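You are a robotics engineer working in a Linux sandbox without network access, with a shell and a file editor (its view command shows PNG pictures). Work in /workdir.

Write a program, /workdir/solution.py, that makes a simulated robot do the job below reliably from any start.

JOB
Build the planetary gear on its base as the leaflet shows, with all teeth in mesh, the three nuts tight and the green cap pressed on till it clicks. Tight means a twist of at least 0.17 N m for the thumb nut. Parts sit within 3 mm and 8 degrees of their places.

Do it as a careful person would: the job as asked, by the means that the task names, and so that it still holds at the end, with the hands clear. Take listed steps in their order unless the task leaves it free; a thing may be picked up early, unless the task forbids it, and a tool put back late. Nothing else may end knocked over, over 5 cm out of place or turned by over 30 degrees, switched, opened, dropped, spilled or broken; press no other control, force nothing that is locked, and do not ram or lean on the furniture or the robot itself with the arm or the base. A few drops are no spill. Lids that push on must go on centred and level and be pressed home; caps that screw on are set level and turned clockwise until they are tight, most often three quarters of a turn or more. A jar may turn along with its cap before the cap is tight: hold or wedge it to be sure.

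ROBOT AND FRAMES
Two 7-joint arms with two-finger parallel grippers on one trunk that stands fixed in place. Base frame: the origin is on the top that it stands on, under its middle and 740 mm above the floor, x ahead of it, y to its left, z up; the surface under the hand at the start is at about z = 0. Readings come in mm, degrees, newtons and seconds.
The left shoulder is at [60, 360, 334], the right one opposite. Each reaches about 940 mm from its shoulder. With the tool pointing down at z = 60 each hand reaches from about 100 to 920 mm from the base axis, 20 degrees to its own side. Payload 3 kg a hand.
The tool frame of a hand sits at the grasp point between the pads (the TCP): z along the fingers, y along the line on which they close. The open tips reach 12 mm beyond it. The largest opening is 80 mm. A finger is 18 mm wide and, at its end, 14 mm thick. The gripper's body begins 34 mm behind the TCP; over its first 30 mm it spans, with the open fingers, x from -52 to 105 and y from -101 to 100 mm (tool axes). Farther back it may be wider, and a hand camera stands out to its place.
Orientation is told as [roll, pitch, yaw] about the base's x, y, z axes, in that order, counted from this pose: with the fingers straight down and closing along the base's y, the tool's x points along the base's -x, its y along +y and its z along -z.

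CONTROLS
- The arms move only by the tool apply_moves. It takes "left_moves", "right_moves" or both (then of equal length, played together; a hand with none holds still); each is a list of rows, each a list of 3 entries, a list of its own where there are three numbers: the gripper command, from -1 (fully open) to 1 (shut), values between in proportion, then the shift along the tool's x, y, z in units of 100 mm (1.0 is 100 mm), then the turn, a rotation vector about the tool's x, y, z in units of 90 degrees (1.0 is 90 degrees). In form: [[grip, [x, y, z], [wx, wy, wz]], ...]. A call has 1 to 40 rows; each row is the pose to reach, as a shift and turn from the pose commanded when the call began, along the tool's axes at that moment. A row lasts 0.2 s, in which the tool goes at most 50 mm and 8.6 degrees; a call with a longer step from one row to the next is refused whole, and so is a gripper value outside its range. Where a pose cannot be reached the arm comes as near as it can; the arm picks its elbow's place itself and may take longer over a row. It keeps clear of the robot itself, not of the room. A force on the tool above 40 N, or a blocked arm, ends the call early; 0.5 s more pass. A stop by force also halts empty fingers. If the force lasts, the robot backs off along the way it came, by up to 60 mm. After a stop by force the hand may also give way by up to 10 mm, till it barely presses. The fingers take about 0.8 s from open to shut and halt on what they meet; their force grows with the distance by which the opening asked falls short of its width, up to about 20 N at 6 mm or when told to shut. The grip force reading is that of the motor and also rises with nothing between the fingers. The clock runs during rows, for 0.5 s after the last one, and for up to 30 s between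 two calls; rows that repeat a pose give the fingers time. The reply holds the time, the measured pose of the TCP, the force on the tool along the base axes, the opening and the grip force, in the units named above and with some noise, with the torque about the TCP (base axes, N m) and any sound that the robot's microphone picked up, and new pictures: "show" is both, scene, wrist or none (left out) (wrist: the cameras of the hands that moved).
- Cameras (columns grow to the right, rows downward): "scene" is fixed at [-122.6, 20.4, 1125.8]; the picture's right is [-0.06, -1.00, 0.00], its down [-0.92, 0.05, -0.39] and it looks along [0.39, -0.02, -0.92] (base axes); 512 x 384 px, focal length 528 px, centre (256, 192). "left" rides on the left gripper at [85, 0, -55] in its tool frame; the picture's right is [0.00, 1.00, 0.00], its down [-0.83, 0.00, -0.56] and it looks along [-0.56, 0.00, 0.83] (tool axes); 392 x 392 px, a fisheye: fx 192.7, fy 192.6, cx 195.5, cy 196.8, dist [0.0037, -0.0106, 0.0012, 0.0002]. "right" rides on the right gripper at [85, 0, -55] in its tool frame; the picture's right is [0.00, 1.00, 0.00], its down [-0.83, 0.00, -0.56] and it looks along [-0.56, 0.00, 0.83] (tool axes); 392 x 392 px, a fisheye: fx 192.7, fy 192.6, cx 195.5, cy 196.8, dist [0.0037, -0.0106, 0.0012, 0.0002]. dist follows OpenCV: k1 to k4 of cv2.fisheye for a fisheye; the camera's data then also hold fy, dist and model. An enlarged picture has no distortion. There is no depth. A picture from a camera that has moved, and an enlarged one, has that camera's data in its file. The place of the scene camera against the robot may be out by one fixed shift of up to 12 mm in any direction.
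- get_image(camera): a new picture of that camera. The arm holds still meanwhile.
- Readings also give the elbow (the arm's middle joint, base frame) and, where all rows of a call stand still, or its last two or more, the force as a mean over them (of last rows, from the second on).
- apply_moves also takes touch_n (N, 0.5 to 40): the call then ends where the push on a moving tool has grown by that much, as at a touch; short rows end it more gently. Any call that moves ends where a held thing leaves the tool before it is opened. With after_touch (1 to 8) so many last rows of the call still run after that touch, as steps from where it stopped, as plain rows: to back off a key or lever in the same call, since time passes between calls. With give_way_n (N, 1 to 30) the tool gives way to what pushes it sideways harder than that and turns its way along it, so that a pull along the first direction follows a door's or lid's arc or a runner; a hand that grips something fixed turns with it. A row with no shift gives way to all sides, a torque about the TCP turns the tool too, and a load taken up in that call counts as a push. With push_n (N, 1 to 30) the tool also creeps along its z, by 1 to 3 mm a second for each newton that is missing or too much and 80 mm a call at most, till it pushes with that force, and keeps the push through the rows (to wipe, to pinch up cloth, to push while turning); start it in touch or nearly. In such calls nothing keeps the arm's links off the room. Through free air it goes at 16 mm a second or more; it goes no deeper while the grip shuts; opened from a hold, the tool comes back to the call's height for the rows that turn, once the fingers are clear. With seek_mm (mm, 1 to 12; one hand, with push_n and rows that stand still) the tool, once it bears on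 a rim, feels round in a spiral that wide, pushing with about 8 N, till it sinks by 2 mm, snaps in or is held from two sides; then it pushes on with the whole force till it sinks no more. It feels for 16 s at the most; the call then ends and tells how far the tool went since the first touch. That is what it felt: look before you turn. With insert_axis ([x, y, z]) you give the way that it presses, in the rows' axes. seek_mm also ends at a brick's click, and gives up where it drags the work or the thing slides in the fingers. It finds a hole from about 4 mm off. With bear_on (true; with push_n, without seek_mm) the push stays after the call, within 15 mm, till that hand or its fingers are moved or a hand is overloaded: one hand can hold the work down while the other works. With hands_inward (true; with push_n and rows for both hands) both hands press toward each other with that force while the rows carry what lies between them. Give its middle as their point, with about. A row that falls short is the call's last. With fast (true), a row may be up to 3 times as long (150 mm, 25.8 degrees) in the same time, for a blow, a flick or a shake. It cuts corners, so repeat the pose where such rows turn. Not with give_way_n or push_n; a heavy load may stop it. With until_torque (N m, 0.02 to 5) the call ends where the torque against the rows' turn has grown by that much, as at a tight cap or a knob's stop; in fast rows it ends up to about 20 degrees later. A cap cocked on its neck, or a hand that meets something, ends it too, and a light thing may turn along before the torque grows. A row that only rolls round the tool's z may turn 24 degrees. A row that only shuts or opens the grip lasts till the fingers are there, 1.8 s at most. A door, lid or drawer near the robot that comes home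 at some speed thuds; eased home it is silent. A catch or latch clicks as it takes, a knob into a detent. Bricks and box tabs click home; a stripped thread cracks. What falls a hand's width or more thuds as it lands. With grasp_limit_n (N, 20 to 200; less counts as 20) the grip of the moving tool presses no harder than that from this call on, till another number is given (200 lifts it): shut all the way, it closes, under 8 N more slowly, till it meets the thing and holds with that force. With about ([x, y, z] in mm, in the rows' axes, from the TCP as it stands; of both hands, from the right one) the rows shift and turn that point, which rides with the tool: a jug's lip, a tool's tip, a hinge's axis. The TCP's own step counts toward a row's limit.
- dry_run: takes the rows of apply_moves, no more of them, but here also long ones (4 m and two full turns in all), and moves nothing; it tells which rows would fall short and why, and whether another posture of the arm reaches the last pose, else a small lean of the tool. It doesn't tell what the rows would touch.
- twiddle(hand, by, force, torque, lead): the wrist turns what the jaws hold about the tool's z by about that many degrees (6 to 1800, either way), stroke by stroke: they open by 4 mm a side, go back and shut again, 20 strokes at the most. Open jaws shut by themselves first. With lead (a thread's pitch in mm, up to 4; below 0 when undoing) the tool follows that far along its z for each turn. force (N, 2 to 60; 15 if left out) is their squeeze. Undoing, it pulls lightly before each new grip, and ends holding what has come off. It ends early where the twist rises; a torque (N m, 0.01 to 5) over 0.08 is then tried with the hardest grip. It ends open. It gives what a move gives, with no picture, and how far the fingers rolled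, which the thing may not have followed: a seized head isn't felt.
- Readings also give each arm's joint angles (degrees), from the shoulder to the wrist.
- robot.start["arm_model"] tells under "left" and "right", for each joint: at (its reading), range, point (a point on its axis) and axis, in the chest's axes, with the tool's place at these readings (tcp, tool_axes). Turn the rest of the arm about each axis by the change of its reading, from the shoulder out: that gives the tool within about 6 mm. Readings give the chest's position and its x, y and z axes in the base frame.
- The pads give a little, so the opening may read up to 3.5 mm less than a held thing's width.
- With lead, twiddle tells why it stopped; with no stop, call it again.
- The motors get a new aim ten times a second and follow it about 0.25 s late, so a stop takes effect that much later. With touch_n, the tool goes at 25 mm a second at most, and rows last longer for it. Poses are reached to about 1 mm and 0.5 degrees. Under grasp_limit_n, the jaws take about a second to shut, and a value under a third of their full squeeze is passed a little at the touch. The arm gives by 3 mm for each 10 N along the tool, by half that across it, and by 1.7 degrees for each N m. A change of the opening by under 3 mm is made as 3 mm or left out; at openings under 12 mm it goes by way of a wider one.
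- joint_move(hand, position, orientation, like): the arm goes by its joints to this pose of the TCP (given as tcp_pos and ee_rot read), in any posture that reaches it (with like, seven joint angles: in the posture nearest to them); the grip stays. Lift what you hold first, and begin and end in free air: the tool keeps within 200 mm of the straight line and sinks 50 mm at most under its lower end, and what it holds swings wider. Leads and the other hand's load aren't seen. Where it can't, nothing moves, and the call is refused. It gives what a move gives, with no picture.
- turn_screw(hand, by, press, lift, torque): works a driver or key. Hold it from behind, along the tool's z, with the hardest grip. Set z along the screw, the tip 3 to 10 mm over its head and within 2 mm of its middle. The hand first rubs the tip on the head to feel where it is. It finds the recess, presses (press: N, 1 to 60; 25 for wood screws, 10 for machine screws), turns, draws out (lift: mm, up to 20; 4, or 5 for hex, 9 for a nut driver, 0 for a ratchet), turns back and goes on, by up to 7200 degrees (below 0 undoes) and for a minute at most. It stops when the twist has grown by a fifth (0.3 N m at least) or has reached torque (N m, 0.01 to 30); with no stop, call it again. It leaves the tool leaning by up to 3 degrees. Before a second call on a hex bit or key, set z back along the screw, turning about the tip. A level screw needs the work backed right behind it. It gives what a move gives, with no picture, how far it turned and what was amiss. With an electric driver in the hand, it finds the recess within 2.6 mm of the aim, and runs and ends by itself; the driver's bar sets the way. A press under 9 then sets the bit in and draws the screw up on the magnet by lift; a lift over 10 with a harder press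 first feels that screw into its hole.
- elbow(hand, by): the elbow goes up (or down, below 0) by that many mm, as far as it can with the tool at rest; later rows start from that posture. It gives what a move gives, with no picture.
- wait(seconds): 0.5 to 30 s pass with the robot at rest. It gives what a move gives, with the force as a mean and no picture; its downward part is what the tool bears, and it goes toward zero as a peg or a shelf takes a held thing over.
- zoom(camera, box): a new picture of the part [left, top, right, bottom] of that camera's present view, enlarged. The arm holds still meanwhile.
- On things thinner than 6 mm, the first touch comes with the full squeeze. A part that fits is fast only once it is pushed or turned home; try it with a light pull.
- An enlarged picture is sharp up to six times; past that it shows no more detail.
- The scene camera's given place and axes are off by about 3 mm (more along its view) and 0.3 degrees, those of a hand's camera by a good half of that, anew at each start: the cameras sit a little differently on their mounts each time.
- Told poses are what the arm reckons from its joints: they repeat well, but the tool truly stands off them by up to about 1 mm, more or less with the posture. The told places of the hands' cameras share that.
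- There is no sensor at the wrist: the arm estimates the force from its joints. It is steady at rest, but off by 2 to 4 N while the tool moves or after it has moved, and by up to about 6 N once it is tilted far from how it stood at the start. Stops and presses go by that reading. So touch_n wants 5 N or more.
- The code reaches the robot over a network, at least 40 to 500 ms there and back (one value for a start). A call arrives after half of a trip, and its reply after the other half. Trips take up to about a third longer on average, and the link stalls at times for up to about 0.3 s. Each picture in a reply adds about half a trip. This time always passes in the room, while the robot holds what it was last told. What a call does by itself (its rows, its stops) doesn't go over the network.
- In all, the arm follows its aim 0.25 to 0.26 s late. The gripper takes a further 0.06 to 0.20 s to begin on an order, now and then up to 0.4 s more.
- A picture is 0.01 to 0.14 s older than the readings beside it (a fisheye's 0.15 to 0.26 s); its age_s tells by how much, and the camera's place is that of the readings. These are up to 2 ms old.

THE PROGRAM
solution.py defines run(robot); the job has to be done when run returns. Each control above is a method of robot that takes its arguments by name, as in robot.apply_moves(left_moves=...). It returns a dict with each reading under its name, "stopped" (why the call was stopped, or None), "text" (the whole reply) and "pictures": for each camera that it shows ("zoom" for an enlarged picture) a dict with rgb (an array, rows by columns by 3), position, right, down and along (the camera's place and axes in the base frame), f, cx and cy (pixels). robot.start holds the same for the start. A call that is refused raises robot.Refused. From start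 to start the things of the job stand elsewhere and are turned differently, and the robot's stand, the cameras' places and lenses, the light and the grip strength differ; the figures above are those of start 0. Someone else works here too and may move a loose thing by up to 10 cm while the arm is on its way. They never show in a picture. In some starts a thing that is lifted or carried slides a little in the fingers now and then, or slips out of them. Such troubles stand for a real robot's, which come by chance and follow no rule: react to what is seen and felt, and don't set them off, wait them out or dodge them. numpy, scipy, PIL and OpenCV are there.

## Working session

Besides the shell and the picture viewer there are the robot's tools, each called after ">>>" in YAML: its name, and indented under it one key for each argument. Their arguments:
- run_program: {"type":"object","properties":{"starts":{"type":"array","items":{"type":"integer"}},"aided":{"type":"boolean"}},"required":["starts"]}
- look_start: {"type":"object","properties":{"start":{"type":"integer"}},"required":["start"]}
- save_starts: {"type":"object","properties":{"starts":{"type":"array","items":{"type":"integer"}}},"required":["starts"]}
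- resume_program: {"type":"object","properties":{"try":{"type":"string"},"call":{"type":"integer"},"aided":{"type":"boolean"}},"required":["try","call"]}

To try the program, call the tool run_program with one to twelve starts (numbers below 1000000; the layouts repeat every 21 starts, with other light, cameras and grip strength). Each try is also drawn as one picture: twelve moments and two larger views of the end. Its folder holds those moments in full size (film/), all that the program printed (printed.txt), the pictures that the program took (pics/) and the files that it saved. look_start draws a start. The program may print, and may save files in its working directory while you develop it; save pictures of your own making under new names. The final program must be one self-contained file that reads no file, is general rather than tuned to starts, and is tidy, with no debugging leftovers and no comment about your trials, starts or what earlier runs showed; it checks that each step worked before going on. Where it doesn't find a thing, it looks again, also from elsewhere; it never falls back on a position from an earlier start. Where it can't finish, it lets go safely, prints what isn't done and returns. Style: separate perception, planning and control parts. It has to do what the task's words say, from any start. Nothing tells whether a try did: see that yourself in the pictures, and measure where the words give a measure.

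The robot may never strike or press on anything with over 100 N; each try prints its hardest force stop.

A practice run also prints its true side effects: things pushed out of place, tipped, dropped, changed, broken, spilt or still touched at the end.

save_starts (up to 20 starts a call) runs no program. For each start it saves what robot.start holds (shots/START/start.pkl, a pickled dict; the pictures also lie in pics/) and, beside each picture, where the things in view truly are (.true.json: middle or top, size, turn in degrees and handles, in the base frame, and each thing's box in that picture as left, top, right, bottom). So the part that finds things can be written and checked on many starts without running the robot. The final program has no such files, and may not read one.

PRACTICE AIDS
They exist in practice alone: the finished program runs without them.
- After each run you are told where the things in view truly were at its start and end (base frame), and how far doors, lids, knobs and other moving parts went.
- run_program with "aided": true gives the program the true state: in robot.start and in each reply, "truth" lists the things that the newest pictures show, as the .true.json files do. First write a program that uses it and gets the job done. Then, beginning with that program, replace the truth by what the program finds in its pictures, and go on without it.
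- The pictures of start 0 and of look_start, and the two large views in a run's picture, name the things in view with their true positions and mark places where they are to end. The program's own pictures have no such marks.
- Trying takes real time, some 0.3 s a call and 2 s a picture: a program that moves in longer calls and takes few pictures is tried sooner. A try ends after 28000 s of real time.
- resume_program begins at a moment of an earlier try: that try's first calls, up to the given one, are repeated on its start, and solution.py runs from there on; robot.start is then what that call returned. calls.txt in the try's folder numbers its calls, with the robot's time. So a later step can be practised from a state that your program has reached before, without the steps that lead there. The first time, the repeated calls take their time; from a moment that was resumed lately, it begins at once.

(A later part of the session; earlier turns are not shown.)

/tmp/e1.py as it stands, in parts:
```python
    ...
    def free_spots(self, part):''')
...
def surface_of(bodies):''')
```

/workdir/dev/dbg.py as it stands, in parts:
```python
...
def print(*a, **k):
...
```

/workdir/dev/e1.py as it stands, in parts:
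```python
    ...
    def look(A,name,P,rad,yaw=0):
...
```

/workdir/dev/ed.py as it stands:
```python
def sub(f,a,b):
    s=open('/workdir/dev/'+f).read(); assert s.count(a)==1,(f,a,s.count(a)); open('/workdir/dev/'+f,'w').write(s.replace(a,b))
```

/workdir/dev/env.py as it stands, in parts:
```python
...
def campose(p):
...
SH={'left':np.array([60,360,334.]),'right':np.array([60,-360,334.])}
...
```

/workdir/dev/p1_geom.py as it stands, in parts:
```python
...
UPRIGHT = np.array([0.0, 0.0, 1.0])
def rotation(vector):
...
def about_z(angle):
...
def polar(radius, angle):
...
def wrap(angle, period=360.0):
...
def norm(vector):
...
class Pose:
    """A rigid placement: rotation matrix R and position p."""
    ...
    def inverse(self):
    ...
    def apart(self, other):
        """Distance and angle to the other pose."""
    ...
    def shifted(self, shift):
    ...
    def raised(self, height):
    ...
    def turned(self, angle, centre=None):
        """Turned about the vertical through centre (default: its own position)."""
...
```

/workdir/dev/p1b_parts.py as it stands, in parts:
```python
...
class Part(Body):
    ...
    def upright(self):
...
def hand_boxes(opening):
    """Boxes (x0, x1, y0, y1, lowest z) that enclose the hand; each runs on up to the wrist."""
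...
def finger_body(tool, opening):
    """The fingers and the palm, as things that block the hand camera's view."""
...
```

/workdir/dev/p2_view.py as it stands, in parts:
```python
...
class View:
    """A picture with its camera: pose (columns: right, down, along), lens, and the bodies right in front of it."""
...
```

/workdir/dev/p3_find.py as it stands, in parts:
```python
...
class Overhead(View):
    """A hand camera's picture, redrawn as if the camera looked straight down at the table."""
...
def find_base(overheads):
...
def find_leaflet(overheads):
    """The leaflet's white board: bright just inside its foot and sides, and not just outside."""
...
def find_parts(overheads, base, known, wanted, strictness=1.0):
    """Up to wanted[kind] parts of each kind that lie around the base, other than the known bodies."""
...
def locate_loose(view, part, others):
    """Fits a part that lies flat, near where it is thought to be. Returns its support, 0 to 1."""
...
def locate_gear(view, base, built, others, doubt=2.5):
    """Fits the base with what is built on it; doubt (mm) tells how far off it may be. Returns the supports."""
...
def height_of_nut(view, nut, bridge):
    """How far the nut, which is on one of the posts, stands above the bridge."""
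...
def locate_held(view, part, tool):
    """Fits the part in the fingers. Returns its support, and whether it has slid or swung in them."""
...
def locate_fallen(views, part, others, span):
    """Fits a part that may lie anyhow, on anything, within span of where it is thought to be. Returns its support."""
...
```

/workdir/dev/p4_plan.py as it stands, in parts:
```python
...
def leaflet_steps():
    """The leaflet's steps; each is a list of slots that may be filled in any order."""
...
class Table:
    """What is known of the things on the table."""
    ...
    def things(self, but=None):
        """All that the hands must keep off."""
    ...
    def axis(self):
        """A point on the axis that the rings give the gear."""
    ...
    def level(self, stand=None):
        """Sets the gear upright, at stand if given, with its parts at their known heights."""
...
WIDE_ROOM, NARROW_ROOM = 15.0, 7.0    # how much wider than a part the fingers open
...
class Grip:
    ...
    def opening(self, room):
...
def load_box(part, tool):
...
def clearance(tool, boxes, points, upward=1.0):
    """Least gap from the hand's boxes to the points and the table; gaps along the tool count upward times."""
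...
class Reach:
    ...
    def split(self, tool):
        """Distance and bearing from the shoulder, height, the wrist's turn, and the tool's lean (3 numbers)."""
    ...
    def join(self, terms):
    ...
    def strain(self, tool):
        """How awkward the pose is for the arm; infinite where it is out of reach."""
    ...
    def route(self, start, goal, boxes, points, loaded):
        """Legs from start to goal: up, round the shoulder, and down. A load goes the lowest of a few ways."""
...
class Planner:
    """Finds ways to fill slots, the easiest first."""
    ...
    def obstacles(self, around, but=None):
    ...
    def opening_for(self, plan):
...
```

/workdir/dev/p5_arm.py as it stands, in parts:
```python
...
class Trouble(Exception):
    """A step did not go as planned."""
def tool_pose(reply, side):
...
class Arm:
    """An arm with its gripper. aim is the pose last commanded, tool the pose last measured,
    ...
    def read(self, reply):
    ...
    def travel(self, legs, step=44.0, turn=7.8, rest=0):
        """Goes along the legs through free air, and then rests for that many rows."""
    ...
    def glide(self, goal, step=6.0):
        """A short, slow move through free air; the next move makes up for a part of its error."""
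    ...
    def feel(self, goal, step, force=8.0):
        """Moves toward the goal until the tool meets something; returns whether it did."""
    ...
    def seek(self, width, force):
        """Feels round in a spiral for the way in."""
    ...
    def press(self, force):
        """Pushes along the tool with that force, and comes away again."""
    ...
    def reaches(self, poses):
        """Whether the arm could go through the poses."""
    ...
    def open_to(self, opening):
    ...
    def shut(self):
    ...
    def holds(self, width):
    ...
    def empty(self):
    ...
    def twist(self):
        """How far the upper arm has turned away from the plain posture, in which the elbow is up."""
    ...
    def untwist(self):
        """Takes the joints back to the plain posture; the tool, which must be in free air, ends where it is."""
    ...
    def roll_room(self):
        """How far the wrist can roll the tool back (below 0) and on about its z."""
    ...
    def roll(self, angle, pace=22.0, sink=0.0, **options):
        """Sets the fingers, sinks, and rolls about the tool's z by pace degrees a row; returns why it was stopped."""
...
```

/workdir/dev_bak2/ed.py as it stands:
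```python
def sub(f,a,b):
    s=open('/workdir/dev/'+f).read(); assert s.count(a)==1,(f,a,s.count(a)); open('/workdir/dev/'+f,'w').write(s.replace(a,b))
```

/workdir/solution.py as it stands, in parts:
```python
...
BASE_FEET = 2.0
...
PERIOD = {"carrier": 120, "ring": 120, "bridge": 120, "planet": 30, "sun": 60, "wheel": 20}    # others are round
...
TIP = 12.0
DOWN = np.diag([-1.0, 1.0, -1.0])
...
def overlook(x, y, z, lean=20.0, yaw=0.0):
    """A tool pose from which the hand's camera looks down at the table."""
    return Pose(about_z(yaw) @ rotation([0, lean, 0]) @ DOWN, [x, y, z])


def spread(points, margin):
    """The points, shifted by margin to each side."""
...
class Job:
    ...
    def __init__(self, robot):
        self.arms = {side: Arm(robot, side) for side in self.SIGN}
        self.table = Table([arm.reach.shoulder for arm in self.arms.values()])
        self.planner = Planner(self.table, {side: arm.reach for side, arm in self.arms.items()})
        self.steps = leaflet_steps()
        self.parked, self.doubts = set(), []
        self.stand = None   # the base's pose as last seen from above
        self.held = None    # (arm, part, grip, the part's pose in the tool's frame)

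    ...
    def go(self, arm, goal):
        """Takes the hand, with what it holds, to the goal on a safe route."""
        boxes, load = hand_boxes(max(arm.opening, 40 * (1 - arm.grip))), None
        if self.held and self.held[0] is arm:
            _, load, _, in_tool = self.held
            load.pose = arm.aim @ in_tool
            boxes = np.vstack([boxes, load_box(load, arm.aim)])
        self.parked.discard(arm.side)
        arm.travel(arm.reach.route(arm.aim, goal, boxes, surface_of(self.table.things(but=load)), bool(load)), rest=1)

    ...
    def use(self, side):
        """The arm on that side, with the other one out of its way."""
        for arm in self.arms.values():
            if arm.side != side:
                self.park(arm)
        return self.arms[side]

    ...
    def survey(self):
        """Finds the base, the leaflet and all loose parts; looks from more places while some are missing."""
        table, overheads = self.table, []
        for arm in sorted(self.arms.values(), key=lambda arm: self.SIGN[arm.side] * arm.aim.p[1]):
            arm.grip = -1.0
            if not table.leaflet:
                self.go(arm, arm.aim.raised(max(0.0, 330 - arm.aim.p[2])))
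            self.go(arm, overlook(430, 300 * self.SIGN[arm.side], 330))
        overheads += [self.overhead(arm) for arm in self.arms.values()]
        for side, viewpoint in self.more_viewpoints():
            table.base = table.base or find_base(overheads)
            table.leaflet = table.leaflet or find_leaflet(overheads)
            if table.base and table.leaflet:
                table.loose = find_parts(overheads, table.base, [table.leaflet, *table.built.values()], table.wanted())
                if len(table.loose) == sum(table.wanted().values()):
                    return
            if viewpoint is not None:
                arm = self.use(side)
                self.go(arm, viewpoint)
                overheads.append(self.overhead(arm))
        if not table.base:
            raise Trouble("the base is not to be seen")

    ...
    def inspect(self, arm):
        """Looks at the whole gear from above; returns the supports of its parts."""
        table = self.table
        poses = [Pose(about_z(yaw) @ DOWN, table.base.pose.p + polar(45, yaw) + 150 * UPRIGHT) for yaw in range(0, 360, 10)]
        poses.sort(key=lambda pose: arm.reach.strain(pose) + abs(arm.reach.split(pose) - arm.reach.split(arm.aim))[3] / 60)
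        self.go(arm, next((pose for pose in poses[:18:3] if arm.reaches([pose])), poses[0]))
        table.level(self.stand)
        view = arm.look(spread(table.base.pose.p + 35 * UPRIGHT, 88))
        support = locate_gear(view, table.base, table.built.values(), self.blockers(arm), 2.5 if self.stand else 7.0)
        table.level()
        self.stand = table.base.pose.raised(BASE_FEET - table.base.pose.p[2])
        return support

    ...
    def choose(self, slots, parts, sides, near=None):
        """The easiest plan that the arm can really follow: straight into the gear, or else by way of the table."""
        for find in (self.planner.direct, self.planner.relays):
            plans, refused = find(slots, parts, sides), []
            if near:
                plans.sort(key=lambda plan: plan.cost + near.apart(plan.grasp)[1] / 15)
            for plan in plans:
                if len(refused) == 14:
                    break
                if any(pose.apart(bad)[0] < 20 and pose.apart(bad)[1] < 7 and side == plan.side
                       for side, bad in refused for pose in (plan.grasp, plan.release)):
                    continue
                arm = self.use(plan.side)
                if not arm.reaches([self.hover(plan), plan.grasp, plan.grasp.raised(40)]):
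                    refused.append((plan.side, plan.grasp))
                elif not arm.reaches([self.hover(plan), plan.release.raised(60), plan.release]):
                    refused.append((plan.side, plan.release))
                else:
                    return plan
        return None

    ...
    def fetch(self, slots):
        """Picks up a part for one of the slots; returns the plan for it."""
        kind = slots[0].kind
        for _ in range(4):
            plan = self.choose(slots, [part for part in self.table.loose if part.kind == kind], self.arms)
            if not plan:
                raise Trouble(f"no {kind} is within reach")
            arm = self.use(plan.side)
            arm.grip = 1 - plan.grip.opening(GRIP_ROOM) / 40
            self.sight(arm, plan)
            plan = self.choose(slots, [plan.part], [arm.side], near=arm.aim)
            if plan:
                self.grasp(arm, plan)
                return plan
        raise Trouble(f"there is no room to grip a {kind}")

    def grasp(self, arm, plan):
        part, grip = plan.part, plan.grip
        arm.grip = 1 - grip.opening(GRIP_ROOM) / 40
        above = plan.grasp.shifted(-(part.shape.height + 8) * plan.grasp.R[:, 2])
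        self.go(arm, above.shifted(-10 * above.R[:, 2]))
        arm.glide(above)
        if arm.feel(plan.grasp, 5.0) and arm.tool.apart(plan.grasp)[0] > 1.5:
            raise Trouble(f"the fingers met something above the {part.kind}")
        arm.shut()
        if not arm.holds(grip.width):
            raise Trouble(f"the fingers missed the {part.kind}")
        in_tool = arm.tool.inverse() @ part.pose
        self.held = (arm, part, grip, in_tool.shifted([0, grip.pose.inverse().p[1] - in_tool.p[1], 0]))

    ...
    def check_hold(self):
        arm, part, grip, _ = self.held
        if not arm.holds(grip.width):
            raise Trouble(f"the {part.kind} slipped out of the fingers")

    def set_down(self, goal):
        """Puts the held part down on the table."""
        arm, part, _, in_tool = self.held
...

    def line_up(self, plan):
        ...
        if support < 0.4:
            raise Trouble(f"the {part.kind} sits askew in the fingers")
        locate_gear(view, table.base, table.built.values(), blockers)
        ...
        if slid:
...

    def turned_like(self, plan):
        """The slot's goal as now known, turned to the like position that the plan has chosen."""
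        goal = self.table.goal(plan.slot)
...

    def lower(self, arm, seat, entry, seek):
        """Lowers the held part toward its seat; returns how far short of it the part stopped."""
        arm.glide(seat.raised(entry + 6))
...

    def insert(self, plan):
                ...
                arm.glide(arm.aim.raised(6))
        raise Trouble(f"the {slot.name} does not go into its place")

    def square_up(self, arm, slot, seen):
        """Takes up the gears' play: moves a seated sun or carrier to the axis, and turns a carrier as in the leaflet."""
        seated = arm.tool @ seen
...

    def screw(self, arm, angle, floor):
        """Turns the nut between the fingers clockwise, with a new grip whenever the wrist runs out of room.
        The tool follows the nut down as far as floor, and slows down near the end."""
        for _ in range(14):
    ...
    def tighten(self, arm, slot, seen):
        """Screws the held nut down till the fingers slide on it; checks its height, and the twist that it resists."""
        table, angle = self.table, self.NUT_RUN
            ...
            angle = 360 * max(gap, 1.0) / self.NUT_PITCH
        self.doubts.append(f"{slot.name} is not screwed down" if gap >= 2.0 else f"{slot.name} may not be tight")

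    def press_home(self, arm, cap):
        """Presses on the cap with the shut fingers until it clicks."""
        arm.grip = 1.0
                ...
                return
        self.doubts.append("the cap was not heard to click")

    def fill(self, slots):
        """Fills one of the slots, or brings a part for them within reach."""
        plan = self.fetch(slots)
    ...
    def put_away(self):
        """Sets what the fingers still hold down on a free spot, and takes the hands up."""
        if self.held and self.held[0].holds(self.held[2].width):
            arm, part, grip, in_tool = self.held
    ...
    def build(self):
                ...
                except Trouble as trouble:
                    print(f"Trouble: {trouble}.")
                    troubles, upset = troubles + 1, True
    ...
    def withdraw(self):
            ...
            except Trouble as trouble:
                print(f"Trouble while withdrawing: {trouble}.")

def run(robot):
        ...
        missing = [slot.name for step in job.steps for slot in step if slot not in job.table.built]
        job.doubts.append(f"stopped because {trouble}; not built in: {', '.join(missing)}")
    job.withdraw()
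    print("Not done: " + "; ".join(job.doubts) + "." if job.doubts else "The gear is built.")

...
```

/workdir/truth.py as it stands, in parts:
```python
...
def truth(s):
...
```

```bash
cd /workdir/dev; PYTHONPATH=. python3 /tmp/e1.py && cat > p6_job.py <<'EOF'


# =============================================================================
# The job
# =============================================================================

def overlook(x, y, z):
    """A tool pose from which the hand's camera looks down at the table."""
    return Pose(rotation([0, 20, 0]) @ DOWN, [x, y, z])


class Job:
    SIGN = {"left": 1, "right": -1}
    SPARE_TRIES = 8    # for each step of the leaflet
    FIRMLY_HELD = ("bush", "ring", "carrier", "bridge", "wheel")    # these may feel for their way in
    NUDGES = ((0, 0, 0), (0, 0, 0), (-1.1, 0, 0), (1.1, 0, 0), (0, -1.1, 0), (0, 1.1, 0))
    NUT_PITCH, NUT_TORQUE = 1.0, 0.17
    NUT_RUN = 6.5 * 360    # a nut is down after six turns

    def __init__(self, robot):
        self.arms = {side: Arm(robot, side) for side in self.SIGN}
        self.table = Table([arm.reach.shoulder for arm in self.arms.values()])
        self.planner = Planner(self.table, {side: arm.reach for side, arm in self.arms.items()})
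        self.steps = leaflet_steps()
        self.parked, self.doubts = set(), []
        self.tumbled = set()    # kinds of which a part has fallen or been knocked
        self.stand = None       # the base's pose as last seen from above
        self.held = None        # (arm, part, grip, the part's pose in the tool's frame)

    # --- getting about ---

    def go(self, arm, goal):
        """Takes the hand, with what it holds, to the goal on a safe route."""
        boxes, load = hand_boxes(max(arm.opening, 40 * (1 - arm.grip))), None
        if self.held and self.held[0] is arm:
            _, load, _, in_tool = self.held
            load.pose = arm.aim @ in_tool
            boxes = np.vstack([boxes, load_box(load, arm.aim)])
        self.parked.discard(arm.side)
        arm.travel(arm.reach.route(arm.aim, goal, boxes, surface_of(self.table.things(but=load)), bool(load)), rest=1)

    def rise(self, arm, height):
        if arm.aim.p[2] < height - 5:
            self.go(arm, arm.aim.raised(height - arm.aim.p[2]))

    def park(self, arm):
        if arm.side not in self.parked:
            self.rise(arm, 200)
            self.go(arm, arm.reach.join([400, 45 * self.SIGN[arm.side], 300, 0, 0, 0, 0]))
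            if arm.twist() > 15:
                arm.untwist()
            self.parked.add(arm.side)

    def use(self, side):
        """The arm on that side, with the other one out of its way."""
        for arm in self.arms.values():
            if arm.side != side:
                self.park(arm)
        return self.arms[side]

    def arm_for(self, place):
        """The arm that has the place best within reach."""
        def awkwardness(arm):
            distance, heading = arm.reach.split(Pose(DOWN, place))[:2]
            return abs(distance - 430) + 10 * max(0.0, -self.SIGN[arm.side] * heading - 55) + 60 * (arm.side in self.parked)

        return self.use(min(self.arms.values(), key=awkwardness).side)

    # --- looking for things ---

    def overheads(self):
        """Yields the pictures of the table so far: first one from each hand, then more from other places."""
        pictures = []
        for arm in sorted(self.arms.values(), key=lambda arm: self.SIGN[arm.side] * arm.aim.p[1]):
            arm.grip = -1.0
            self.rise(arm, 200 if self.table.leaflet else 330)
            self.go(arm, overlook(430, 300 * self.SIGN[arm.side], 330))
        pictures += [Overhead(arm.look(), self.table.columns) for arm in self.arms.values()]
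        yield pictures
        middle = self.table.base.pose.p[1] if self.table.base else 0.0
        for (x, aside, z), side in itertools.product(((430, 120, 210), (450, 420, 220), (380, 60, 260)), self.SIGN):
            arm = self.use(side)
            self.go(arm, overlook(x, middle + self.SIGN[side] * aside, z))
            pictures.append(Overhead(arm.look(), self.table.columns))
            yield pictures

    def survey(self):
        """Finds the base, the leaflet and all loose parts; looks from more places while some are missing."""
        table, earlier = self.table, self.table.loose
        for pictures in self.overheads():
            table.base = table.base or find_base(pictures)
            table.leaflet = table.leaflet or find_leaflet(pictures)
            if table.base and table.leaflet:
                table.loose = [part for part in earlier if part.astray]
                for part in find_parts(pictures, table.base, table.things(but=table.base), table.missing()):
                    same = [old for old in earlier if old.kind == part.kind and norm(old.pose.p - part.pose.p) < 12]
                    part.doubtful = same[0].doubtful if same else part.kind in self.tumbled
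                    table.loose.append(part)
                if not any(table.missing().values()):
                    return
        if not (table.base and table.leaflet):
            raise Trouble("the base or the leaflet is not to be seen")
        for part in [Part(kind, table.base.pose) for kind in self.tumbled if table.missing()[kind]]:
            if self.hunt(part, 100.0):
                table.loose.append(part)
        for part in find_parts(pictures, table.base, table.things(but=table.base), table.missing(), strictness=0.5):
            part.doubtful = True
            table.loose.append(part)

    def two_views(self, part, span):
        """Pictures, from two sides, of all that lies within span of the part."""
        arm, views, taken = self.arm_for(part.middle), [], []
        region = spread(np.array([part.middle, part.middle + min(span, 50) * UPRIGHT]), span + part.shape.radius + 10)
        for _, pose in self.planner.viewpoints(arm.side, arm.camera.mount, part.middle):
            if len(taken) < 2 and all(pose.apart(other)[1] >= 80 for other in taken) and arm.reaches([pose]):
                self.go(arm, pose)
                arm.open_to(80.0)
                taken.append(pose)
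                views.append(arm.look(region))
        return views

    def hunt(self, part, span):
        """Finds out where and how a part lies that may have tumbled; returns whether it was found."""
        for reach, least in ((span, 0.35), (6.0, 0.55)):
            views = self.two_views(part, reach)
            if not views or locate_fallen(views, part, self.table.near(part.middle, but=part), reach) < least:
                return False
        part.doubtful = False
        return True

    def sight(self, arm, plan):
        """Takes a close look at an upright loose part, from as nearly straight above it as there is room for."""
        part, points = plan.part, surface_of(self.table.things() + self.table.columns)
        hover = self.hover(plan)
        for shift in (85, 65, 45, 25) if plan.grip.lean == 0 else ():
            pose = hover.shifted(-shift * hover.R[:, 0]).raised(15)
            if arm.reach.strain(pose) < 8 and clearance(pose, hand_boxes(80), points) > 18 and arm.reaches([pose]):
                hover = pose
                break
        self.go(arm, hover)
        expected = part.pose
        if locate_loose(arm.look(spread(part.surface, 14)), part, self.table.near(part.pose.p, but=part)) < 0.65:
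            part.pose, part.doubtful = expected, True
            raise Trouble(f"the {part.kind} does not lie as it did")

    def inspect(self, arm):
        """Looks at the whole gear from above; returns the supports of its parts."""
        table = self.table
        poses = [Pose(about_z(yaw) @ DOWN, table.base.pose.p + polar(45, yaw) + 150 * UPRIGHT) for yaw in range(0, 360, 10)]
        poses.sort(key=lambda pose: arm.reach.strain(pose) + abs(arm.reach.split(pose) - arm.reach.split(arm.aim))[3] / 60)
        self.go(arm, next((pose for pose in poses[:18:3] if arm.reaches([pose])), poses[0]))
        support = self.follow_gear(arm.look(spread(table.base.pose.p + 35 * UPRIGHT, 88)))
        self.stand = table.base.pose.raised(BASE_FEET - table.base.pose.p[2])
        return support

    def follow_gear(self, view):
        """Brings what is known of the gear up to date with the picture; returns the supports of its parts."""
        table = self.table
        table.level(self.stand)
        around = [part for part in table.near(table.base.pose.p) if part in table.loose]
        support = locate_gear(view, table.base, table.built.values(), around, 2.5 if self.stand else 7.0)
        table.level()
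        return support

    def carried(self):
        """The held part, at the place to which the hand has taken it."""
        arm, part, _, in_tool = self.held
        part.pose = arm.tool @ in_tool
        return part

    # --- taking and putting down ---

    @staticmethod
    def hover(plan):
        return plan.grasp.shifted(-(85 if plan.part.shape.radius > 60 else 50) * plan.grasp.R[:, 2])

    def choose(self, slots, parts, sides, near=None):
        """The easiest plan that the arm can really follow: straight into the gear, or else by way of the table."""
        for find in (self.planner.direct, self.planner.relays, self.planner.rightings):
            plans, refused = find(slots, parts, sides), []
            if near:
                plans.sort(key=lambda plan: plan.cost + near.apart(plan.grasp)[1] / 15)
            for plan in plans:
                if len(refused) == 14:
                    break
                if any(pose.apart(bad)[0] < 20 and pose.apart(bad)[1] < 7 and side == plan.side
                       for side, bad in refused for pose in (plan.grasp, plan.release)):
                    continue
                arm = self.use(plan.side)
                if not arm.reaches([self.hover(plan), plan.grasp, plan.grasp.raised(40)]):
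                    refused.append((plan.side, plan.grasp))
                elif not arm.reaches([self.hover(plan), plan.release.raised(60), plan.release]):
                    refused.append((plan.side, plan.release))
                else:
                    return plan
        return None

    def fetch(self, slots):
        """Picks up a part for one of the slots, first of all one that has fallen; returns the plan for it."""
        kind = slots[0].kind
        parts = [part for part in self.table.loose if part.kind == kind]
        for part in parts:
            if part.doubtful and not self.hunt(part, 25.0):
                self.table.loose.remove(part)
                raise Trouble(f"a {kind} is not where it was")
        for arm in self.arms.values():
            if arm.twist() > 45:
                self.park(arm)
        for _ in range(4):
            plan = parts and self.choose(slots, [part for part in parts if part.astray] or parts, self.arms)
            if not plan:
                raise Trouble(f"no {kind} is within reach")
            arm = self.use(plan.side)
            if plan.part.upright:
                arm.grip = 1 - self.planner.opening_for(plan) / 40
                self.sight(arm, plan)
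                plan = self.choose(slots, [plan.part], [arm.side], near=arm.aim)
            if plan:
                self.grasp(arm, plan)
                return plan
        raise Trouble(f"there is no room to grip a {kind}")

    def upset(self, part):
        """Notes that the part may have tumbled."""
        part.doubtful = True
        self.tumbled.add(part.kind)

    def grasp(self, arm, plan):
        part, grip = plan.part, plan.grip
        arm.grip = 1 - self.planner.opening_for(plan) / 40
        above = plan.grasp.shifted(-(part.shape.height + (8 if part.upright else 22)) * plan.grasp.R[:, 2])
        self.go(arm, above.shifted(-10 * above.R[:, 2]))
        arm.glide(above)
        if arm.feel(plan.grasp, 5.0) and arm.tool.apart(plan.grasp)[0] > 1.5:
            self.upset(part)
            raise Trouble(f"the fingers met something above the {part.kind}")
        arm.shut()
        if not arm.holds(grip.width):
            part.doubtful = True
            if not arm.empty():
                self.upset(part)
            raise Trouble(f"the fingers missed the {part.kind}")
        in_tool = arm.tool.inverse() @ part.pose
        self.held = (arm, part, grip, in_tool.shifted([0, grip.pose.inverse().p[1] - in_tool.p[1], 0]))

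    def check_hold(self):
        arm, part, grip, _ = self.held
        if not arm.holds(grip.width):
            raise Trouble(f"the {part.kind} slipped in the fingers")

    def let_go(self, rise):
        arm, _, grip, _ = self.held
        arm.open_to(min(80.0, max(grip.width, arm.opening) + NARROW_ROOM))
        self.held = None
        arm.travel([[arm.aim.shifted(-rise * arm.aim.R[:, 2])]], 16.0)

    def set_down(self, goal):
        """Puts the held part down on the table."""
        arm, part, grip, in_tool = self.held
        release = goal @ in_tool.inverse()
        self.go(arm, release.raised(30))
        arm.feel(release.raised(-1.0), 4.0, 6.0)
        if arm.empty():
            raise Trouble(f"the {part.kind} slipped out of the fingers")
        part.pose = Pose.upright(goal.p * [1, 1, 0], goal.yaw)
        if goal.tilt > 5 or arm.tool.p[2] > release.p[2] + 4 or not arm.holds(grip.width):
            part.pose = goal
            self.upset(part)
        self.let_go(45.0)

    def put_away(self):
        """Sets what the fingers still hold down on a free spot, and takes the hands up.
        Returns the part that has fallen out of them, if one has."""
        fallen = None
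        if self.held:
            arm, part, grip, in_tool = self.held
            part.pose = arm.lately @ in_tool
            arm.shut()
            if arm.empty():
                fallen, self.held = part, None
                part.pose = Pose.upright(part.middle * [1, 1, 0])
                self.upset(part)
            else:
                layings = self.planner.layings(arm.side, part, in_tool, grip.opening(NARROW_ROOM),
                                               self.planner.free_spots(part))
                goal = next((pose for _, pose in layings[:40:3] if arm.reaches([pose @ in_tool.inverse()])), None)
                if not goal:
                    raise Trouble(f"there is no room to put the {part.kind} down")
                self.set_down(goal)
        for arm in self.arms.values():
            if arm.aim.p[2] < 130 and not arm.empty():
                arm.open_to(min(80.0, arm.opening + NARROW_ROOM))
            self.rise(arm, 200)
        return fallen

    # --- building in ---

    def turned_like(self, plan):
        """The slot's goal as now known, turned to the like position that the plan has chosen."""
        goal = self.table.goal(plan.slot)
        turn = plan.goal.yaw - goal.yaw
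        return goal.turned(turn - wrap(turn, PERIOD.get(plan.slot.kind, 1e-9)))

    def line_up(self, plan):
        """Looks at the held part over its slot; returns the tool's pose with the part seated, and the part's in the tool."""
        arm, part, grip, in_tool = self.held
        self.table.level(self.stand)
        goal = self.turned_like(plan)
        over = (goal @ in_tool.inverse()).raised(plan.slot.entry + (12 if part.shape.radius > 60 else 16))
        if norm((over.p - arm.aim.p)[:2]) > 6:
            self.go(arm, over.raised(5))
        arm.glide(over)
        self.check_hold()
        view = arm.look(np.vstack([spread(self.carried().surface, 7), spread(goal.p, 32)]))
        support, slid = locate_held(view, part, arm.tool)
        if support < 0.4:
            raise Trouble(f"the {part.kind} sits askew in the fingers")
        self.follow_gear(view)
        seen = arm.tool.inverse() @ part.pose
        seat = self.turned_like(plan) @ seen.inverse()
        if slid:
            self.held = (arm, part, grip, seen)
            points = self.planner.obstacles(goal.p, but=part)
            if part.pose.tilt > 10 or clearance(seat, hand_boxes(grip.opening(NARROW_ROOM)), points, 4.0) < 1.0:
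                raise Trouble(f"the {part.kind} has slid too far in the fingers")
        return seat, seen

    def lower(self, arm, seat, entry, seek):
        """Lowers the held part toward its seat; returns how far short of it the part stopped."""
        arm.glide(seat.raised(entry + 6))
        arm.glide(seat.raised(entry + 2), 2.0)
        depth = min(entry, 5.0)
        if arm.feel(seat.raised(entry - depth), 1.2, 5.0):
            if seek and arm.tool.p[2] > seat.p[2] + max(entry - 3.5, 2.6):
                arm.seek(2.5, 4.0)
        elif entry > depth:
            arm.feel(seat.raised(0.5), 4.0)
        return arm.tool.p[2] - seat.p[2]

    def insert(self, plan):
        """Seats the held part in its slot (a nut: on the thread; the cap: in the bore). Returns its pose in the tool."""
        arm, slot = self.arms[plan.side], plan.slot
        for attempt, nudge in enumerate(self.NUDGES):
            seat, seen = self.line_up(plan)
            seat = seat.shifted(seat.R @ nudge)
            for turn in (0, 20, -20) if slot.kind == "wheel" else (0,):
                short = self.lower(arm, seat.turned(turn), slot.entry, attempt > 0 and slot.kind in self.FIRMLY_HELD)
                self.check_hold()
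                if short < {"nut": slot.entry - 2.5, "cap": slot.entry - 2}.get(slot.kind, 2.6):
                    return seen
                arm.glide(arm.aim.raised(6))
        raise Trouble(f"the {slot.name} does not go into its place")

    def square_up(self, arm, slot, seen):
        """Takes up the gears' play: moves a seated sun or carrier to the axis, and turns a carrier as in the leaflet."""
        seated = arm.tool @ seen
        turn = wrap((self.table.base.pose @ slot.pose).yaw - seated.yaw, PERIOD["carrier"]) * (slot.kind == "carrier")
        shift = (self.table.axis() - seated.p) * [1, 1, 0] * bool(slot.on)
        if abs(turn) > 1.5 or norm(shift) > 0.9:
            arm.glide(arm.tool.turned(turn, seated.p).shifted(shift), 3.0)

    def screw(self, arm, angle, floor):
        """Turns the nut between the fingers clockwise, with a new grip whenever the wrist runs out of room.
        The tool follows the nut down as far as floor, and slows down near the end."""
        for _ in range(14):
            stroke, arm.grip = max(0.0, min(angle, arm.roll_room()[1])), 1.0
            brisk = np.clip(angle - 250, 0, stroke)
            if not any(arm.roll(share, pace) for share, pace in ((brisk, 22.0), (stroke - brisk, 8.0)) if share > 1):
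                angle -= stroke
            self.check_hold()
            arm.grip = 1 - self.held[2].opening(NARROW_ROOM) / 40
            sink = min(self.NUT_PITCH * stroke / 360, arm.aim.p[2] - floor)
            arm.roll(max(arm.roll_room()[0], -angle - 80), sink=sink)
            if angle < 1:
                return

    def tighten(self, arm, slot, seen):
        """Screws the held nut down till the fingers slide on it; checks its height, and the twist that it resists."""
        table, angle = self.table, self.NUT_RUN
        floor = (table.goal(slot) @ seen.inverse()).p[2] + 0.5
        bridge = next(part for part in table.built.values() if part.kind == "bridge")
        for _ in range(3):
            self.screw(arm, angle, floor)
            arm.grip = 1.0
            resists = arm.roll(70.0, 5.0, until_torque=self.NUT_TORQUE)
            self.check_hold()
            nut, view = self.carried(), arm.look(spread(table.goal(slot).p, 30))
            self.follow_gear(view)
            gap = height_of_nut(view, nut, bridge)
            if resists and gap < 2.0:
                return
            angle = 360 * max(gap, 1.0) / self.NUT_PITCH
        self.doubts.append(f"{slot.name} is not screwed down" if gap >= 2.0 else f"{slot.name} may not be tight")

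    def press_home(self, arm, cap):
        """Presses on the cap with the shut fingers until it clicks."""
        arm.grip = 1.0
        yaw = Pose(arm.aim.R @ DOWN, arm.aim.p).yaw
        above = Pose(about_z(yaw) @ DOWN, cap.pose.p).raised(cap.shape.height + TIP + 10)
        arm.glide(above.raised(12))
        for _ in range(3):
            arm.glide(above)
            arm.feel(above.raised(-12), 2.0, 6.0)
            arm.press(29.0)
            if "snap" in arm.heard or "click" in arm.heard:
                return
        self.doubts.append("the cap was not heard to click")

    def verify(self, arm, slot):
        """Looks at the part that was just built in; if it lies amiss, it counts as loose again."""
        table, part = self.table, self.table.built[slot]
        if self.inspect(arm)[part] < 0.5:
            seated = part.pose
            if self.hunt(part, 25.0) and (norm(part.pose.p - seated.p) > 3.5 or part.pose.tilt > 7):
                table.loose.append(table.built.pop(slot))
                raise Trouble(f"the {slot.name} is not in its place")
            part.pose = seated

    def fill(self, slots):
        """Fills one of the slots, or brings a part for them within reach."""
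        plan = self.fetch(slots)
        if not plan.slot:
            self.set_down(plan.goal)
            return
        arm, part, slot = self.arms[plan.side], plan.part, plan.slot
        arm.heard = ""
        seen = self.insert(plan)
        if slot.kind in ("carrier", "sun"):
            self.square_up(arm, slot, seen)
        if slot.kind == "nut":
            self.tighten(arm, slot, seen)
        seated = arm.tool @ seen
        part.pose = Pose.upright([*seated.p[:2], self.table.goal(slot).p[2]], seated.yaw)
        self.table.loose.remove(part)
        self.table.built[slot] = part
        self.let_go(28.0)
        if slot.kind == "cap":
            self.press_home(arm, part)
        elif slot.kind != "nut":
            self.verify(arm, slot)

    # --- the whole ---

    def recover(self):
        """Frees the hands, and finds what has fallen out of them, or else looks at everything anew."""
        fallen = self.put_away()
        if fallen and self.hunt(fallen, 70.0):
            return
        if fallen:
            self.table.loose.remove(fallen)
        self.survey()

    def work_through(self, step):
        """Fills the slots of one step of the leaflet, starting afresh after each trouble."""
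        trouble = None
        for _ in range(2 * len(step) + self.SPARE_TRIES):
            try:
                if trouble:
                    self.recover()
                trouble = None
                if not self.stand:
                    self.inspect(self.arm_for(self.table.base.pose.p))
                self.fill([slot for slot in step if slot not in self.table.built])
            except Trouble as new:
                trouble = new
                print(f"Trouble: {trouble}.")
            if all(slot in self.table.built for slot in step):
                return
        raise trouble or Trouble(f"no {step[0].kind} could be brought to the gear")

    def build(self):
        self.survey()
        for step in self.steps:
            self.work_through(step)

    def withdraw(self):
        for action in [self.put_away] + [partial(self.park, arm) for arm in self.arms.values()]:
            try:
                action()
            except Trouble as trouble:
                print(f"Trouble while withdrawing: {trouble}.")


def run(robot):
    job = Job(robot)
    try:
        job.build()
    except Trouble as trouble:
        missing = [slot.name for step in job.steps for slot in step if slot not in job.table.built]
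        job.doubts.append(f"stopped because {trouble}; not built in: {', '.join(missing)}")
    job.withdraw()
    print("Not done: " + "; ".join(job.doubts) + "." if job.doubts else "The gear is built.")
EOF
cat /workdir/truth.py; ls /workdir/shots/3; python3 -c "
import json;d=json.load(open('/workdir/shots/3/pics/000_scene.true.json'));print(json.dumps(d)[:1500])"; grep -h "GEAR" -A1 /workdir/runs/017_start39/log.txt | tail -3 | cut -c1-600
```

```text
import json,glob,pickle
def truth(s):
    T={}
    for f in glob.glob(f'/workdir/shots/{s}/pics/*.true.json'):
        for t in json.load(open(f))['things']:
            T[(t['name'],tuple(t['centre']))]=t
    return list(T.values())
pics
start.pkl
{"time_s": 0.0, "things": [{"name": "bronze bush", "centre": [571.0, 234.0, 5.0], "size": [28.0, 28.0, 9.0], "yaw": -90.0, "tilt": 0, "foot_top_z": [0.0, 9.0], "box": [148, 93, 159, 104]}, {"name": "planet carrier", "centre": [417.0, 188.0, 11.0], "size": [81.0, 72.0, 22.0], "yaw": -111.0, "tilt": 0, "foot_top_z": [0.0, 22.0], "box": [168, 135, 200, 165]}, {"name": "ring gear", "centre": [258.0, 169.0, 13.0], "size": [147.0, 150.0, 25.0], "yaw": -96.0, "tilt": 0, "foot_top_z": [0.0, 25.0], "box": [171, 179, 233, 240]}, {"name": "planet gear", "centre": [247.0, 296.0, 9.0], "size": [41.0, 41.0, 18.0], "yaw": -66.0, "tilt": 0, "foot_top_z": [0.0, 18.0], "box": [141, 217, 159, 234]}, {"name": "planet gear", "centre": [325.0, 305.0, 9.0], "size": [41.0, 41.0, 18.0], "yaw": -107.0, "tilt": 0, "foot_top_z": [0.0, 18.0], "box": [133, 187, 150, 204]}, {"name": "planet gear", "centre": [395.0, 367.0, 9.0], "size": [41.0, 41.0, 18.0], "yaw": -126.0, "tilt": 0, "foot_top_z": [0.0, 18.0], "box": [103, 166, 121, 182]}, {"name": "sun gear", "centre": [507.0, 268.0, 12.0], "size": [41.0, 41.0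, 25.0], "yaw": -75.0, "tilt": 0, "foot_top_z": [0.0, 25.0], "box": [136, 116, 153, 132]}, {"name": "planet carrier", "centre": [372.0, -166.0, 11.0], "size": [81.0, 72.0, 22.0], "yaw": -67.0, "tilt": 0, "foot_top_z": [0.0, 22.0], "box": [303, 120, 334, 151]}, {"name": "ring gear", "centre": [156.0, -184.0, 13.0], "size": [147.0, 150.0, 25.0], "yaw": -60.0, "tilt": 0, "foot_top_z": [0.0, 25.0], "box": [
--
[685 1234] GEAR cpu 0.7 base 0.62 [293.81  -9.95   2.06] yaw 0.03 tilt 0.16 moved [-0.2   0.16  0.06]
[685 1234]        ring 1 0.53 (1.3,0.2) -0.2 | p1a 0.47 (-0.3,-0.1) -0.0 | p1b 0.59 (1.0,-0.4) 0.2 | carrier 2 0.81 (1.3,1.4) 0.3 | ring 2 0.59 (1.1,0.9) 0.1 | p2c 0.71 (1.4,0.5) 0.9 | p2a 0.77 (1.3,1.1) 0.8 | p2b 0.78 (1.3,0.6) 0.5 | bridge 0.76 (1.0,0.8) 0.2 | nut a 0.50 (-0.1,-0.6) 0.0 | nut c 0.88 (1.2,-0.2) 0.0 | nut b 0.90 (0.9,0.3) -0.0 | wheel 0.83 (0.2,0.4) -0.4 | cap 0.91 (-0.1,0.3) -0.0
```

```bash
cd /workdir/dev; cat > /tmp/e2.py <<'EOF'
from ed import sub
sub('p6_job.py','''            if arm.aim.p[2] < 130 and not arm.empty():
''','''            if arm.grip == 1.0 and not arm.empty():
''')
sub('p6_job.py','''        arm.grip = 1.0
        yaw = Pose(arm.aim.R @ DOWN, arm.aim.p).yaw
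''','''        self.doubts.append("the cap was not heard to click")
        arm.grip, yaw = 1.0, Pose(arm.aim.R @ DOWN, arm.aim.p).yaw
''')
sub('p6_job.py','''                return
        self.doubts.append("the cap was not heard to click")
''','''                self.doubts.pop()
                return
''')
EOF
PYTHONPATH=. python3 /tmp/e2.py; cat t_plan.py; cd /workdir; python3 -c "
from truth import truth
import collections
for s in range(20):
    T=truth(s); print(s,len(T),dict(collections.Counter(t['name'] for t in T)))
" | cut -c1-330; ls runs; grep -h "TRUE\|true" runs/017_start39/*.txt | head -5 | cut -c1-300; ls runs/017_start39 | head -20
```

```text
exec(open('/workdir/dev/env.py').read())
sys.path.insert(0,'/workdir'); from truth import truth
NAMES={'bronze bush':'bush','planet carrier':'carrier','ring gear':'ring','planet gear':'planet','sun gear':'sun','top bridge':'bridge','white handwheel':'wheel','thumb nut':'nut','green cap':'cap'}
a=np.radians(34.235)
MOUNT=Pose(np.array([[0,1,0],[-np.cos(a),0,-np.sin(a)],[-np.sin(a),0,np.cos(a)]]).T,[85,0,-55])
SH={'left':np.array([60,360,334.]),'right':np.array([60,-360,334.])}
for s in map(int,sys.argv[1:]):
    d=pickle.load(open(f'/workdir/runs/006_start{s}/shots.pkl','rb'))
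    V=[View(d[k],campose(d[k])) for k in ('survey_left','survey_right') if k in d]
    T=Table(SH.values())
    tops=[Overhead(v,T.columns+[finger_body(v.pose@MOUNT.inverse(),80)]) for v in V]
    T.base=find_base(tops); T.leaflet=find_leaflet(tops)
    T.loose=find_parts(tops,T.base,[T.leaflet],T.wanted())
    print(s,T.base.pose.p,[(p.kind,p.pose.p[:2].round().tolist()) for p in T.loose])
    P=Planner(T,{k:Reach(v) for k,v in SH.items()})
    for step in leaflet_steps():
        for k in range(8):
            slots=[x for x in step if x not in T.built]
            if not slots: break
            parts=[p for p in T.loose if p.kind==slots[0].kind]
            t0=time.time()
            plans=P.direct(slots,parts,SH) or P.relays(slots,parts,SH)
            if not plans:
                print('NO PLAN',[x.name for x in slots],len(parts))
                for x in slots: T.built[x]=Part(x.kind,T.goal(x))
                break
            p=plans[0]; R=P.reaches[p.side]
            held=Part(p.part.kind,p.part.pose)
            legs=R.route(p.grasp,p.release.raised(25 if p.slot else 0),np.vstack([hand_boxes(p.grip.width),load_box(p.part,p.grasp)]),surface_of(T.things(p.part)))
            print(p.slot.name if p.slot else '  relay',p.side,len(plans),round(p.cost,1),'lean',p.grip.lean,R.split(p.grasp)[:4].round(),R.split(p.release)[:4].round(),'z',[round(q.p[2]) for q in legs[1][::3]],round(time.time()-t0,1))
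            p.part.pose=p.goal
            if p.slot: T.loose.remove(p.part); T.built[p.slot]=p.part
0 16 {'bronze bush': 1, 'planet carrier': 2, 'ring gear': 2, 'planet gear': 6, 'sun gear': 2, 'top bridge': 1, 'white handwheel': 1, 'thumb nut': 1}
1 16 {'bronze bush': 1, 'planet carrier': 2, 'ring gear': 2, 'planet gear': 5, 'sun gear': 2, 'top bridge': 1, 'white handwheel': 1, 'thumb nut': 2}
2 16 {'bronze bush': 1, 'planet carrier': 2, 'ring gear': 2, 'planet gear': 6, 'sun gear': 2, 'top bridge': 1, 'white handwheel': 1, 'thumb nut': 1}
3 16 {'bronze bush': 1, 'planet carrier': 2, 'ring gear': 2, 'planet gear': 6, 'sun gear': 2, 'top bridge': 1, 'white handwheel': 1, 'thumb nut': 1}
4 16 {'bronze bush': 1, 'planet carrier': 2, 'ring gear': 2, 'planet gear': 5, 'sun gear': 2, 'top bridge': 1, 'white handwheel': 1, 'thumb nut': 2}
5 16 {'bronze bush': 1, 'planet carrier': 2, 'ring gear': 2, 'planet gear': 5, 'sun gear': 2, 'top bridge': 1, 'white handwheel': 1, 'thumb nut': 2}
6 16 {'bronze bush': 1, 'planet carrier': 2, 'ring gear': 2, 'planet gear': 6, 'sun gear': 2, 'top bridge': 1, 'white handwheel': 1, 'thumb nut': 1}
7 16 {'bronze bush': 1, 'planet carrier': 2, 'ring gear': 2, 'planet gear': 6, 'sun gear': 2, 'top bridge': 1, 'white handwheel': 1, 'thumb nut': 1}
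8 16 {'bronze bush': 1, 'planet carrier': 2, 'ring gear': 2, 'planet gear': 5, 'sun gear': 2, 'top bridge': 1, 'white handwheel': 1, 'thumb nut': 2}
9 16 {'bronze bush': 1, 'planet carrier': 2, 'ring gear': 2, 'planet gear': 5, 'sun gear': 2, 'top bridge': 1, 'white handwheel': 1, 'thumb nut': 2}
10 16 {'bronze bush': 1, 'planet carrier': 2, 'ring gear': 2, 'planet gear': 6, 'sun gear': 2, 'top bridge': 1, 'white handwheel': 1, 'thumb nut': 1}
11 16 {'bronze bush': 1, 'planet carrier': 2, 'ring gear': 2, 'planet gear': 5, 'sun gear': 2, 'top bridge': 1, 'white handwheel': 1, 'thumb nut': 2}
12 16 {'bronze bush': 1, 'planet carrier': 2, 'ring gear': 2, 'planet gear': 6, 'sun gear': 2, 'top bridge': 1, 'white handwheel': 1, 'thumb nut': 1}
13 16 {'bronze bush': 1, 'planet carrier': 2, 'ring gear': 2, 'planet gear': 5, 'sun gear': 2, 'top bridge': 1, 'white handwheel': 1, 'thumb nut': 2}
14 16 {'bronze bush': 1, 'planet carrier': 2, 'ring gear': 2, 'planet gear': 6, 'sun gear': 2, 'top bridge': 1, 'white handwheel': 1, 'thumb nut': 1}
15 16 {'bronze bush': 1, 'planet carrier': 2, 'ring gear': 2, 'planet gear': 6, 'sun gear': 2, 'top bridge': 1, 'white handwheel': 1, 'thumb nut': 1}
16 16 {'bronze bush': 1, 'planet carrier': 2, 'ring gear': 2, 'planet gear': 6, 'sun gear': 2, 'top bridge': 1, 'white handwheel': 1, 'thumb nut': 1}
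17 16 {'bronze bush': 1, 'planet carrier': 2, 'ring gear': 2, 'planet gear': 6, 'sun gear': 2, 'top bridge': 1, 'white handwheel': 1, 'thumb nut': 1}
18 16 {'bronze bush': 1, 'planet carrier': 2, 'ring gear': 2, 'planet gear': 6, 'sun gear': 2, 'top bridge': 1, 'white handwheel': 1, 'thumb nut': 1}
19 16 {'bronze bush': 1, 'planet carrier': 2, 'ring gear': 2, 'planet gear': 6, 'sun gear': 2, 'top bridge': 1, 'white handwheel': 1, 'thumb nut': 1}
002_start0
003_start0
004_start0
005_start0
006_start1
006_start12
006_start5
006_start9
007_start0
008_start0
009_start0
009_start1
009_start9
010_start0
011_start0
012_start0
012_start1
012_start9
013_start9
014_start9
015_start9
016_start10
016_start13
016_start14
016_start16
016_start2
016_start3
016_start4
016_start6
016_start7
017_start25
017_start29
017_start31
017_start39
L0005_survey.jpg
L0005_survey.pkl
L0006_survey.jpg
L0006_survey.pkl
L0010_check.jpg
L0010_check.pkl
L0015_sight_bush.jpg
L0015_sight_bush.pkl
L0024_held_bush.jpg
L0024_held_bush.pkl
L0033_check.jpg
L0033_check.pkl
L0038_sight_carrier.jpg
L0038_sight_carrier.pkl
L0047_held_carrier.jpg
L0047_held_carrier.pkl
L0055_check.jpg
L0055_check.pkl
L0059_sight_ring.jpg
L0059_sight_ring.pkl
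```

```bash
cd /workdir/dev; cat > /tmp/lay.py <<'EOF'
exec(open('/workdir/dev/env.py').read())
sys.path.insert(0,'/workdir'); from truth import truth
NAMES={'bronze bush':'bush','planet carrier':'carrier','ring gear':'ring','planet gear':'planet','sun gear':'sun','top bridge':'bridge','white handwheel':'wheel','thumb nut':'nut','green cap':'cap'}
out={}
for s in range(20):
    d=pickle.load(open(f'/workdir/shots/{s}/start.pkl','rb')); T=Table(SH.values())
    V=[View(d['pictures'][k],campose(d['pictures'][k]),[finger_body(tool_pose(d,k),80)]) for k in('left','right')]
    tops=[Overhead(v,T.columns) for v in V]
    sc=Overhead(View(d['pictures']['scene'],campose(d['pictures']['scene'])),T.columns)
    T.base=find_base(tops); T.leaflet=find_leaflet(tops+[sc])
    if not T.base or not T.leaflet: print(s,'no base/leaflet',T.base,T.leaflet); continue
    for t in truth(s):
        k=NAMES[t['name']]; p=Part(k,Pose.upright([*t['centre'][:2],0],t['yaw']))
        if k in('carrier','ring','bridge'):
            o=p.shape.surface; p.pose=p.pose.shifted(-p.pose.R@((o.min(0)+o.max(0))/2*[1,1,0]))
        T.loose.append(p)
    T.loose+=find_parts(tops+[sc],T.base,T.things(but=T.base),T.missing(),0.6)
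    print(s,T.base.pose.p.round(),round(T.base.pose.yaw),T.leaflet.pose.p.round(),{k:n for k,n in T.missing().items() if n},[(p.kind,p.pose.p.round().tolist()) for p in T.loose[16:]],flush=True)
    out[s]=dict(base=(T.base.pose.R,T.base.pose.p),leaflet=(T.leaflet.pose.R,T.leaflet.pose.p),loose=[(p.kind,(p.pose.R,p.pose.p)) for p in T.loose])
pickle.dump(out,open('/workdir/dev/layouts.pkl','wb'))
EOF
python3 /tmp/lay.py; grep -h SURVEY /workdir/runs/01[67]*/log.txt | cut -c1-700 | head -3
```

```text
0 [481. 691.   2.] -2 [524. -10.   4.] {'nut': 1} [('cap', [541.0, 456.0, 0.0]), ('nut', [386.0, 444.0, 0.0])]
1 [526. 687.   2.] 0 [524.  -5.   4.] {'planet': 1, 'nut': 1} [('cap', [437.0, 486.0, 0.0])]
2 [536. 686.   2.] 0 [504.  15.   4.] {'nut': 1} [('cap', [437.0, 471.0, 0.0]), ('nut', [351.0, 393.0, 0.0])]
3 [558.  71.   2.] -16 [496. -25.   4.] {} [('cap', [393.0, 490.0, 0.0]), ('nut', [481.0, 391.0, 0.0]), ('nut', [425.0, -500.0, 0.0])]
4 [528. 584.   2.] 0 [500. -95.   4.] {'planet': 1, 'nut': 1} [('cap', [343.0, 378.0, 0.0])]
5 [479. 688.   2.] -2 [496. -15.   4.] {'planet': 1, 'nut': 1} [('cap', [310.0, 489.0, 0.0])]
6 [430. 690.   2.] -1 [492.  20.   4.] {'nut': 1} [('cap', [487.0, 470.0, 0.0]), ('nut', [383.0, 365.0, 0.0])]
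7 [480. 680.   2.] -2 [492. -25.   4.] {'nut': 1} [('cap', [439.0, 480.0, 0.0]), ('nut', [407.0, 370.0, 0.0])]
8 no base/leaflet None <__main__.Body object at 0x7f5182728a10>
9 [293. 793.   2.] -3 [524.  90.   4.] {'planet': 1, 'nut': 1} [('cap', [483.0, 583.0, 0.0])]
10 [428. 685.   2.] 0 [504.  20.   4.] {'nut': 1} [('cap', [426.0, 408.0, 0.0]), ('nut', [378.0, 416.0, 0.0])]
11 [594.  14.   2.] -5 [ 500. -100.    4.] {'planet': 1, 'nut': 1} [('cap', [433.0, 307.0, 0.0])]
12 [379. 886.   2.] -6 [512. 200.   4.] {'nut': 1} [('cap', [441.0, 679.0, 0.0]), ('nut', [471.0, 537.0, 0.0])]
13 [384. 687.   2.] -4 [504. -15.   4.] {'planet': 1, 'nut': 1} [('cap', [462.0, 472.0, 0.0])]
14 [526. 685.   2.] 0 [496.  35.   4.] {'nut': 1} [('cap', [418.0, 470.0, 0.0]), ('nut', [456.0, 400.0, 0.0])]
15 [580. -59.   2.] 4 [500.  15.   4.] {} [('cap', [317.0, 344.0, 0.0]), ('nut', [493.0, 427.0, 0.0]), ('nut', [380.0, -319.0, 0.0])]
16 [576. 100.   2.] 6 [496.  30.   4.] {} [('cap', [504.0, 428.0, 0.0]), ('nut', [462.0, 350.0, 0.0]), ('nut', [508.0, -409.0, 0.0])]
17 [478. 687.   2.] 0 [492. -20.   4.] {'nut': 1} [('cap', [442.0, 481.0, 0.0]), ('nut', [471.0, 362.0, 0.0])]
18 [526. 690.   2.] 0 [504. -10.   4.] {'nut': 1} [('cap', [346.0, 398.0, 0.0]), ('nut', [457.0, 338.0, 0.0])]
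19 [384. 688.   2.] -6 [512. -30.   4.] {'nut': 1} [('cap', [417.0, 388.0, 0.0]), ('nut', [501.0, 411.0, 0.0])]
[6 8] SURVEY base [295.    -6.66   2.  ] yaw 0.0 tilt 0.0 leaflet [504. -15.   4.] [('ring', [189.0, -132.0], -10), ('ring', [137.0, 187.0], 30), ('bridge', [479.0, -326.0], -15), ('wheel', [564.0, 280.0], 0), ('planet', [304.0, 239.0], 0), ('planet', [186.0, 364.0], -15), ('planet', [186.0, -290.0], 15), ('planet', [266.0, -295.0], -10), ('planet', [357.0, -407.0], -15), ('planet', [308.0, 404.0], 15), ('sun', [417.0, -483.0], -30), ('sun', [489.0, 273.0], 15), ('cap', [462.0, 473.0], 0), ('nut', [464.0, 110.0], 0), ('nut', [368.0, 462.0], 0), ('nut', [548.0, -457.0], 0), ('bush', [416.0, 234.0], 0), ('carrier', [401.0, -169.0], 46), ('carrier', [359.0, 131.0], 32)]
[607 1164] SURVEY base [294.81  -8.94   2.28] yaw -0.1 tilt 0.0 leaflet [504. -15.   4.] [('wheel', [299.0, 129.0], 0), ('cap', [462.0, 474.0], 0)]
[6 8] SURVEY base [295.   -10.89   2.  ] yaw 0.0 tilt 0.0 leaflet [496.  35.   4.] [('ring', [248.0, -170.0], 25), ('ring', [183.0, 156.0], 20), ('bridge', [451.0, -333.0], 0), ('wheel', [529.0, 358.0], -10), ('planet', [209.0, -422.0], -15), ('planet', [337.0, 339.0], 0), ('planet', [240.0, 345.0], 0), ('planet', [213.0, -315.0], 0), ('planet', [342.0, 434.0], 0), ('planet', [307.0, -377.0], 0), ('sun', [363.0, -466.0], 15), ('sun', [413.0, 341.0], 10), ('cap', [416.0, 471.0], 0), ('nut', [454.0, 399.0], 0), ('nut', [437.0, -461.0], 0), ('nut', [407.0, 13.0], 0), ('bush', [464.0, 288.0], 0), ('carrier', [380.0, 207.0], 44), ('carrier', [436.0, -181.0], 42)]
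numpy/_core/fromnumeric.py:3860: RuntimeWarning: Mean of empty slice.
  return _methods._mean(a, axis=axis, dtype=dtype,
numpy/_core/_methods.py:136: RuntimeWarning: invalid value encountered in divide
  ret = um.true_divide(
```

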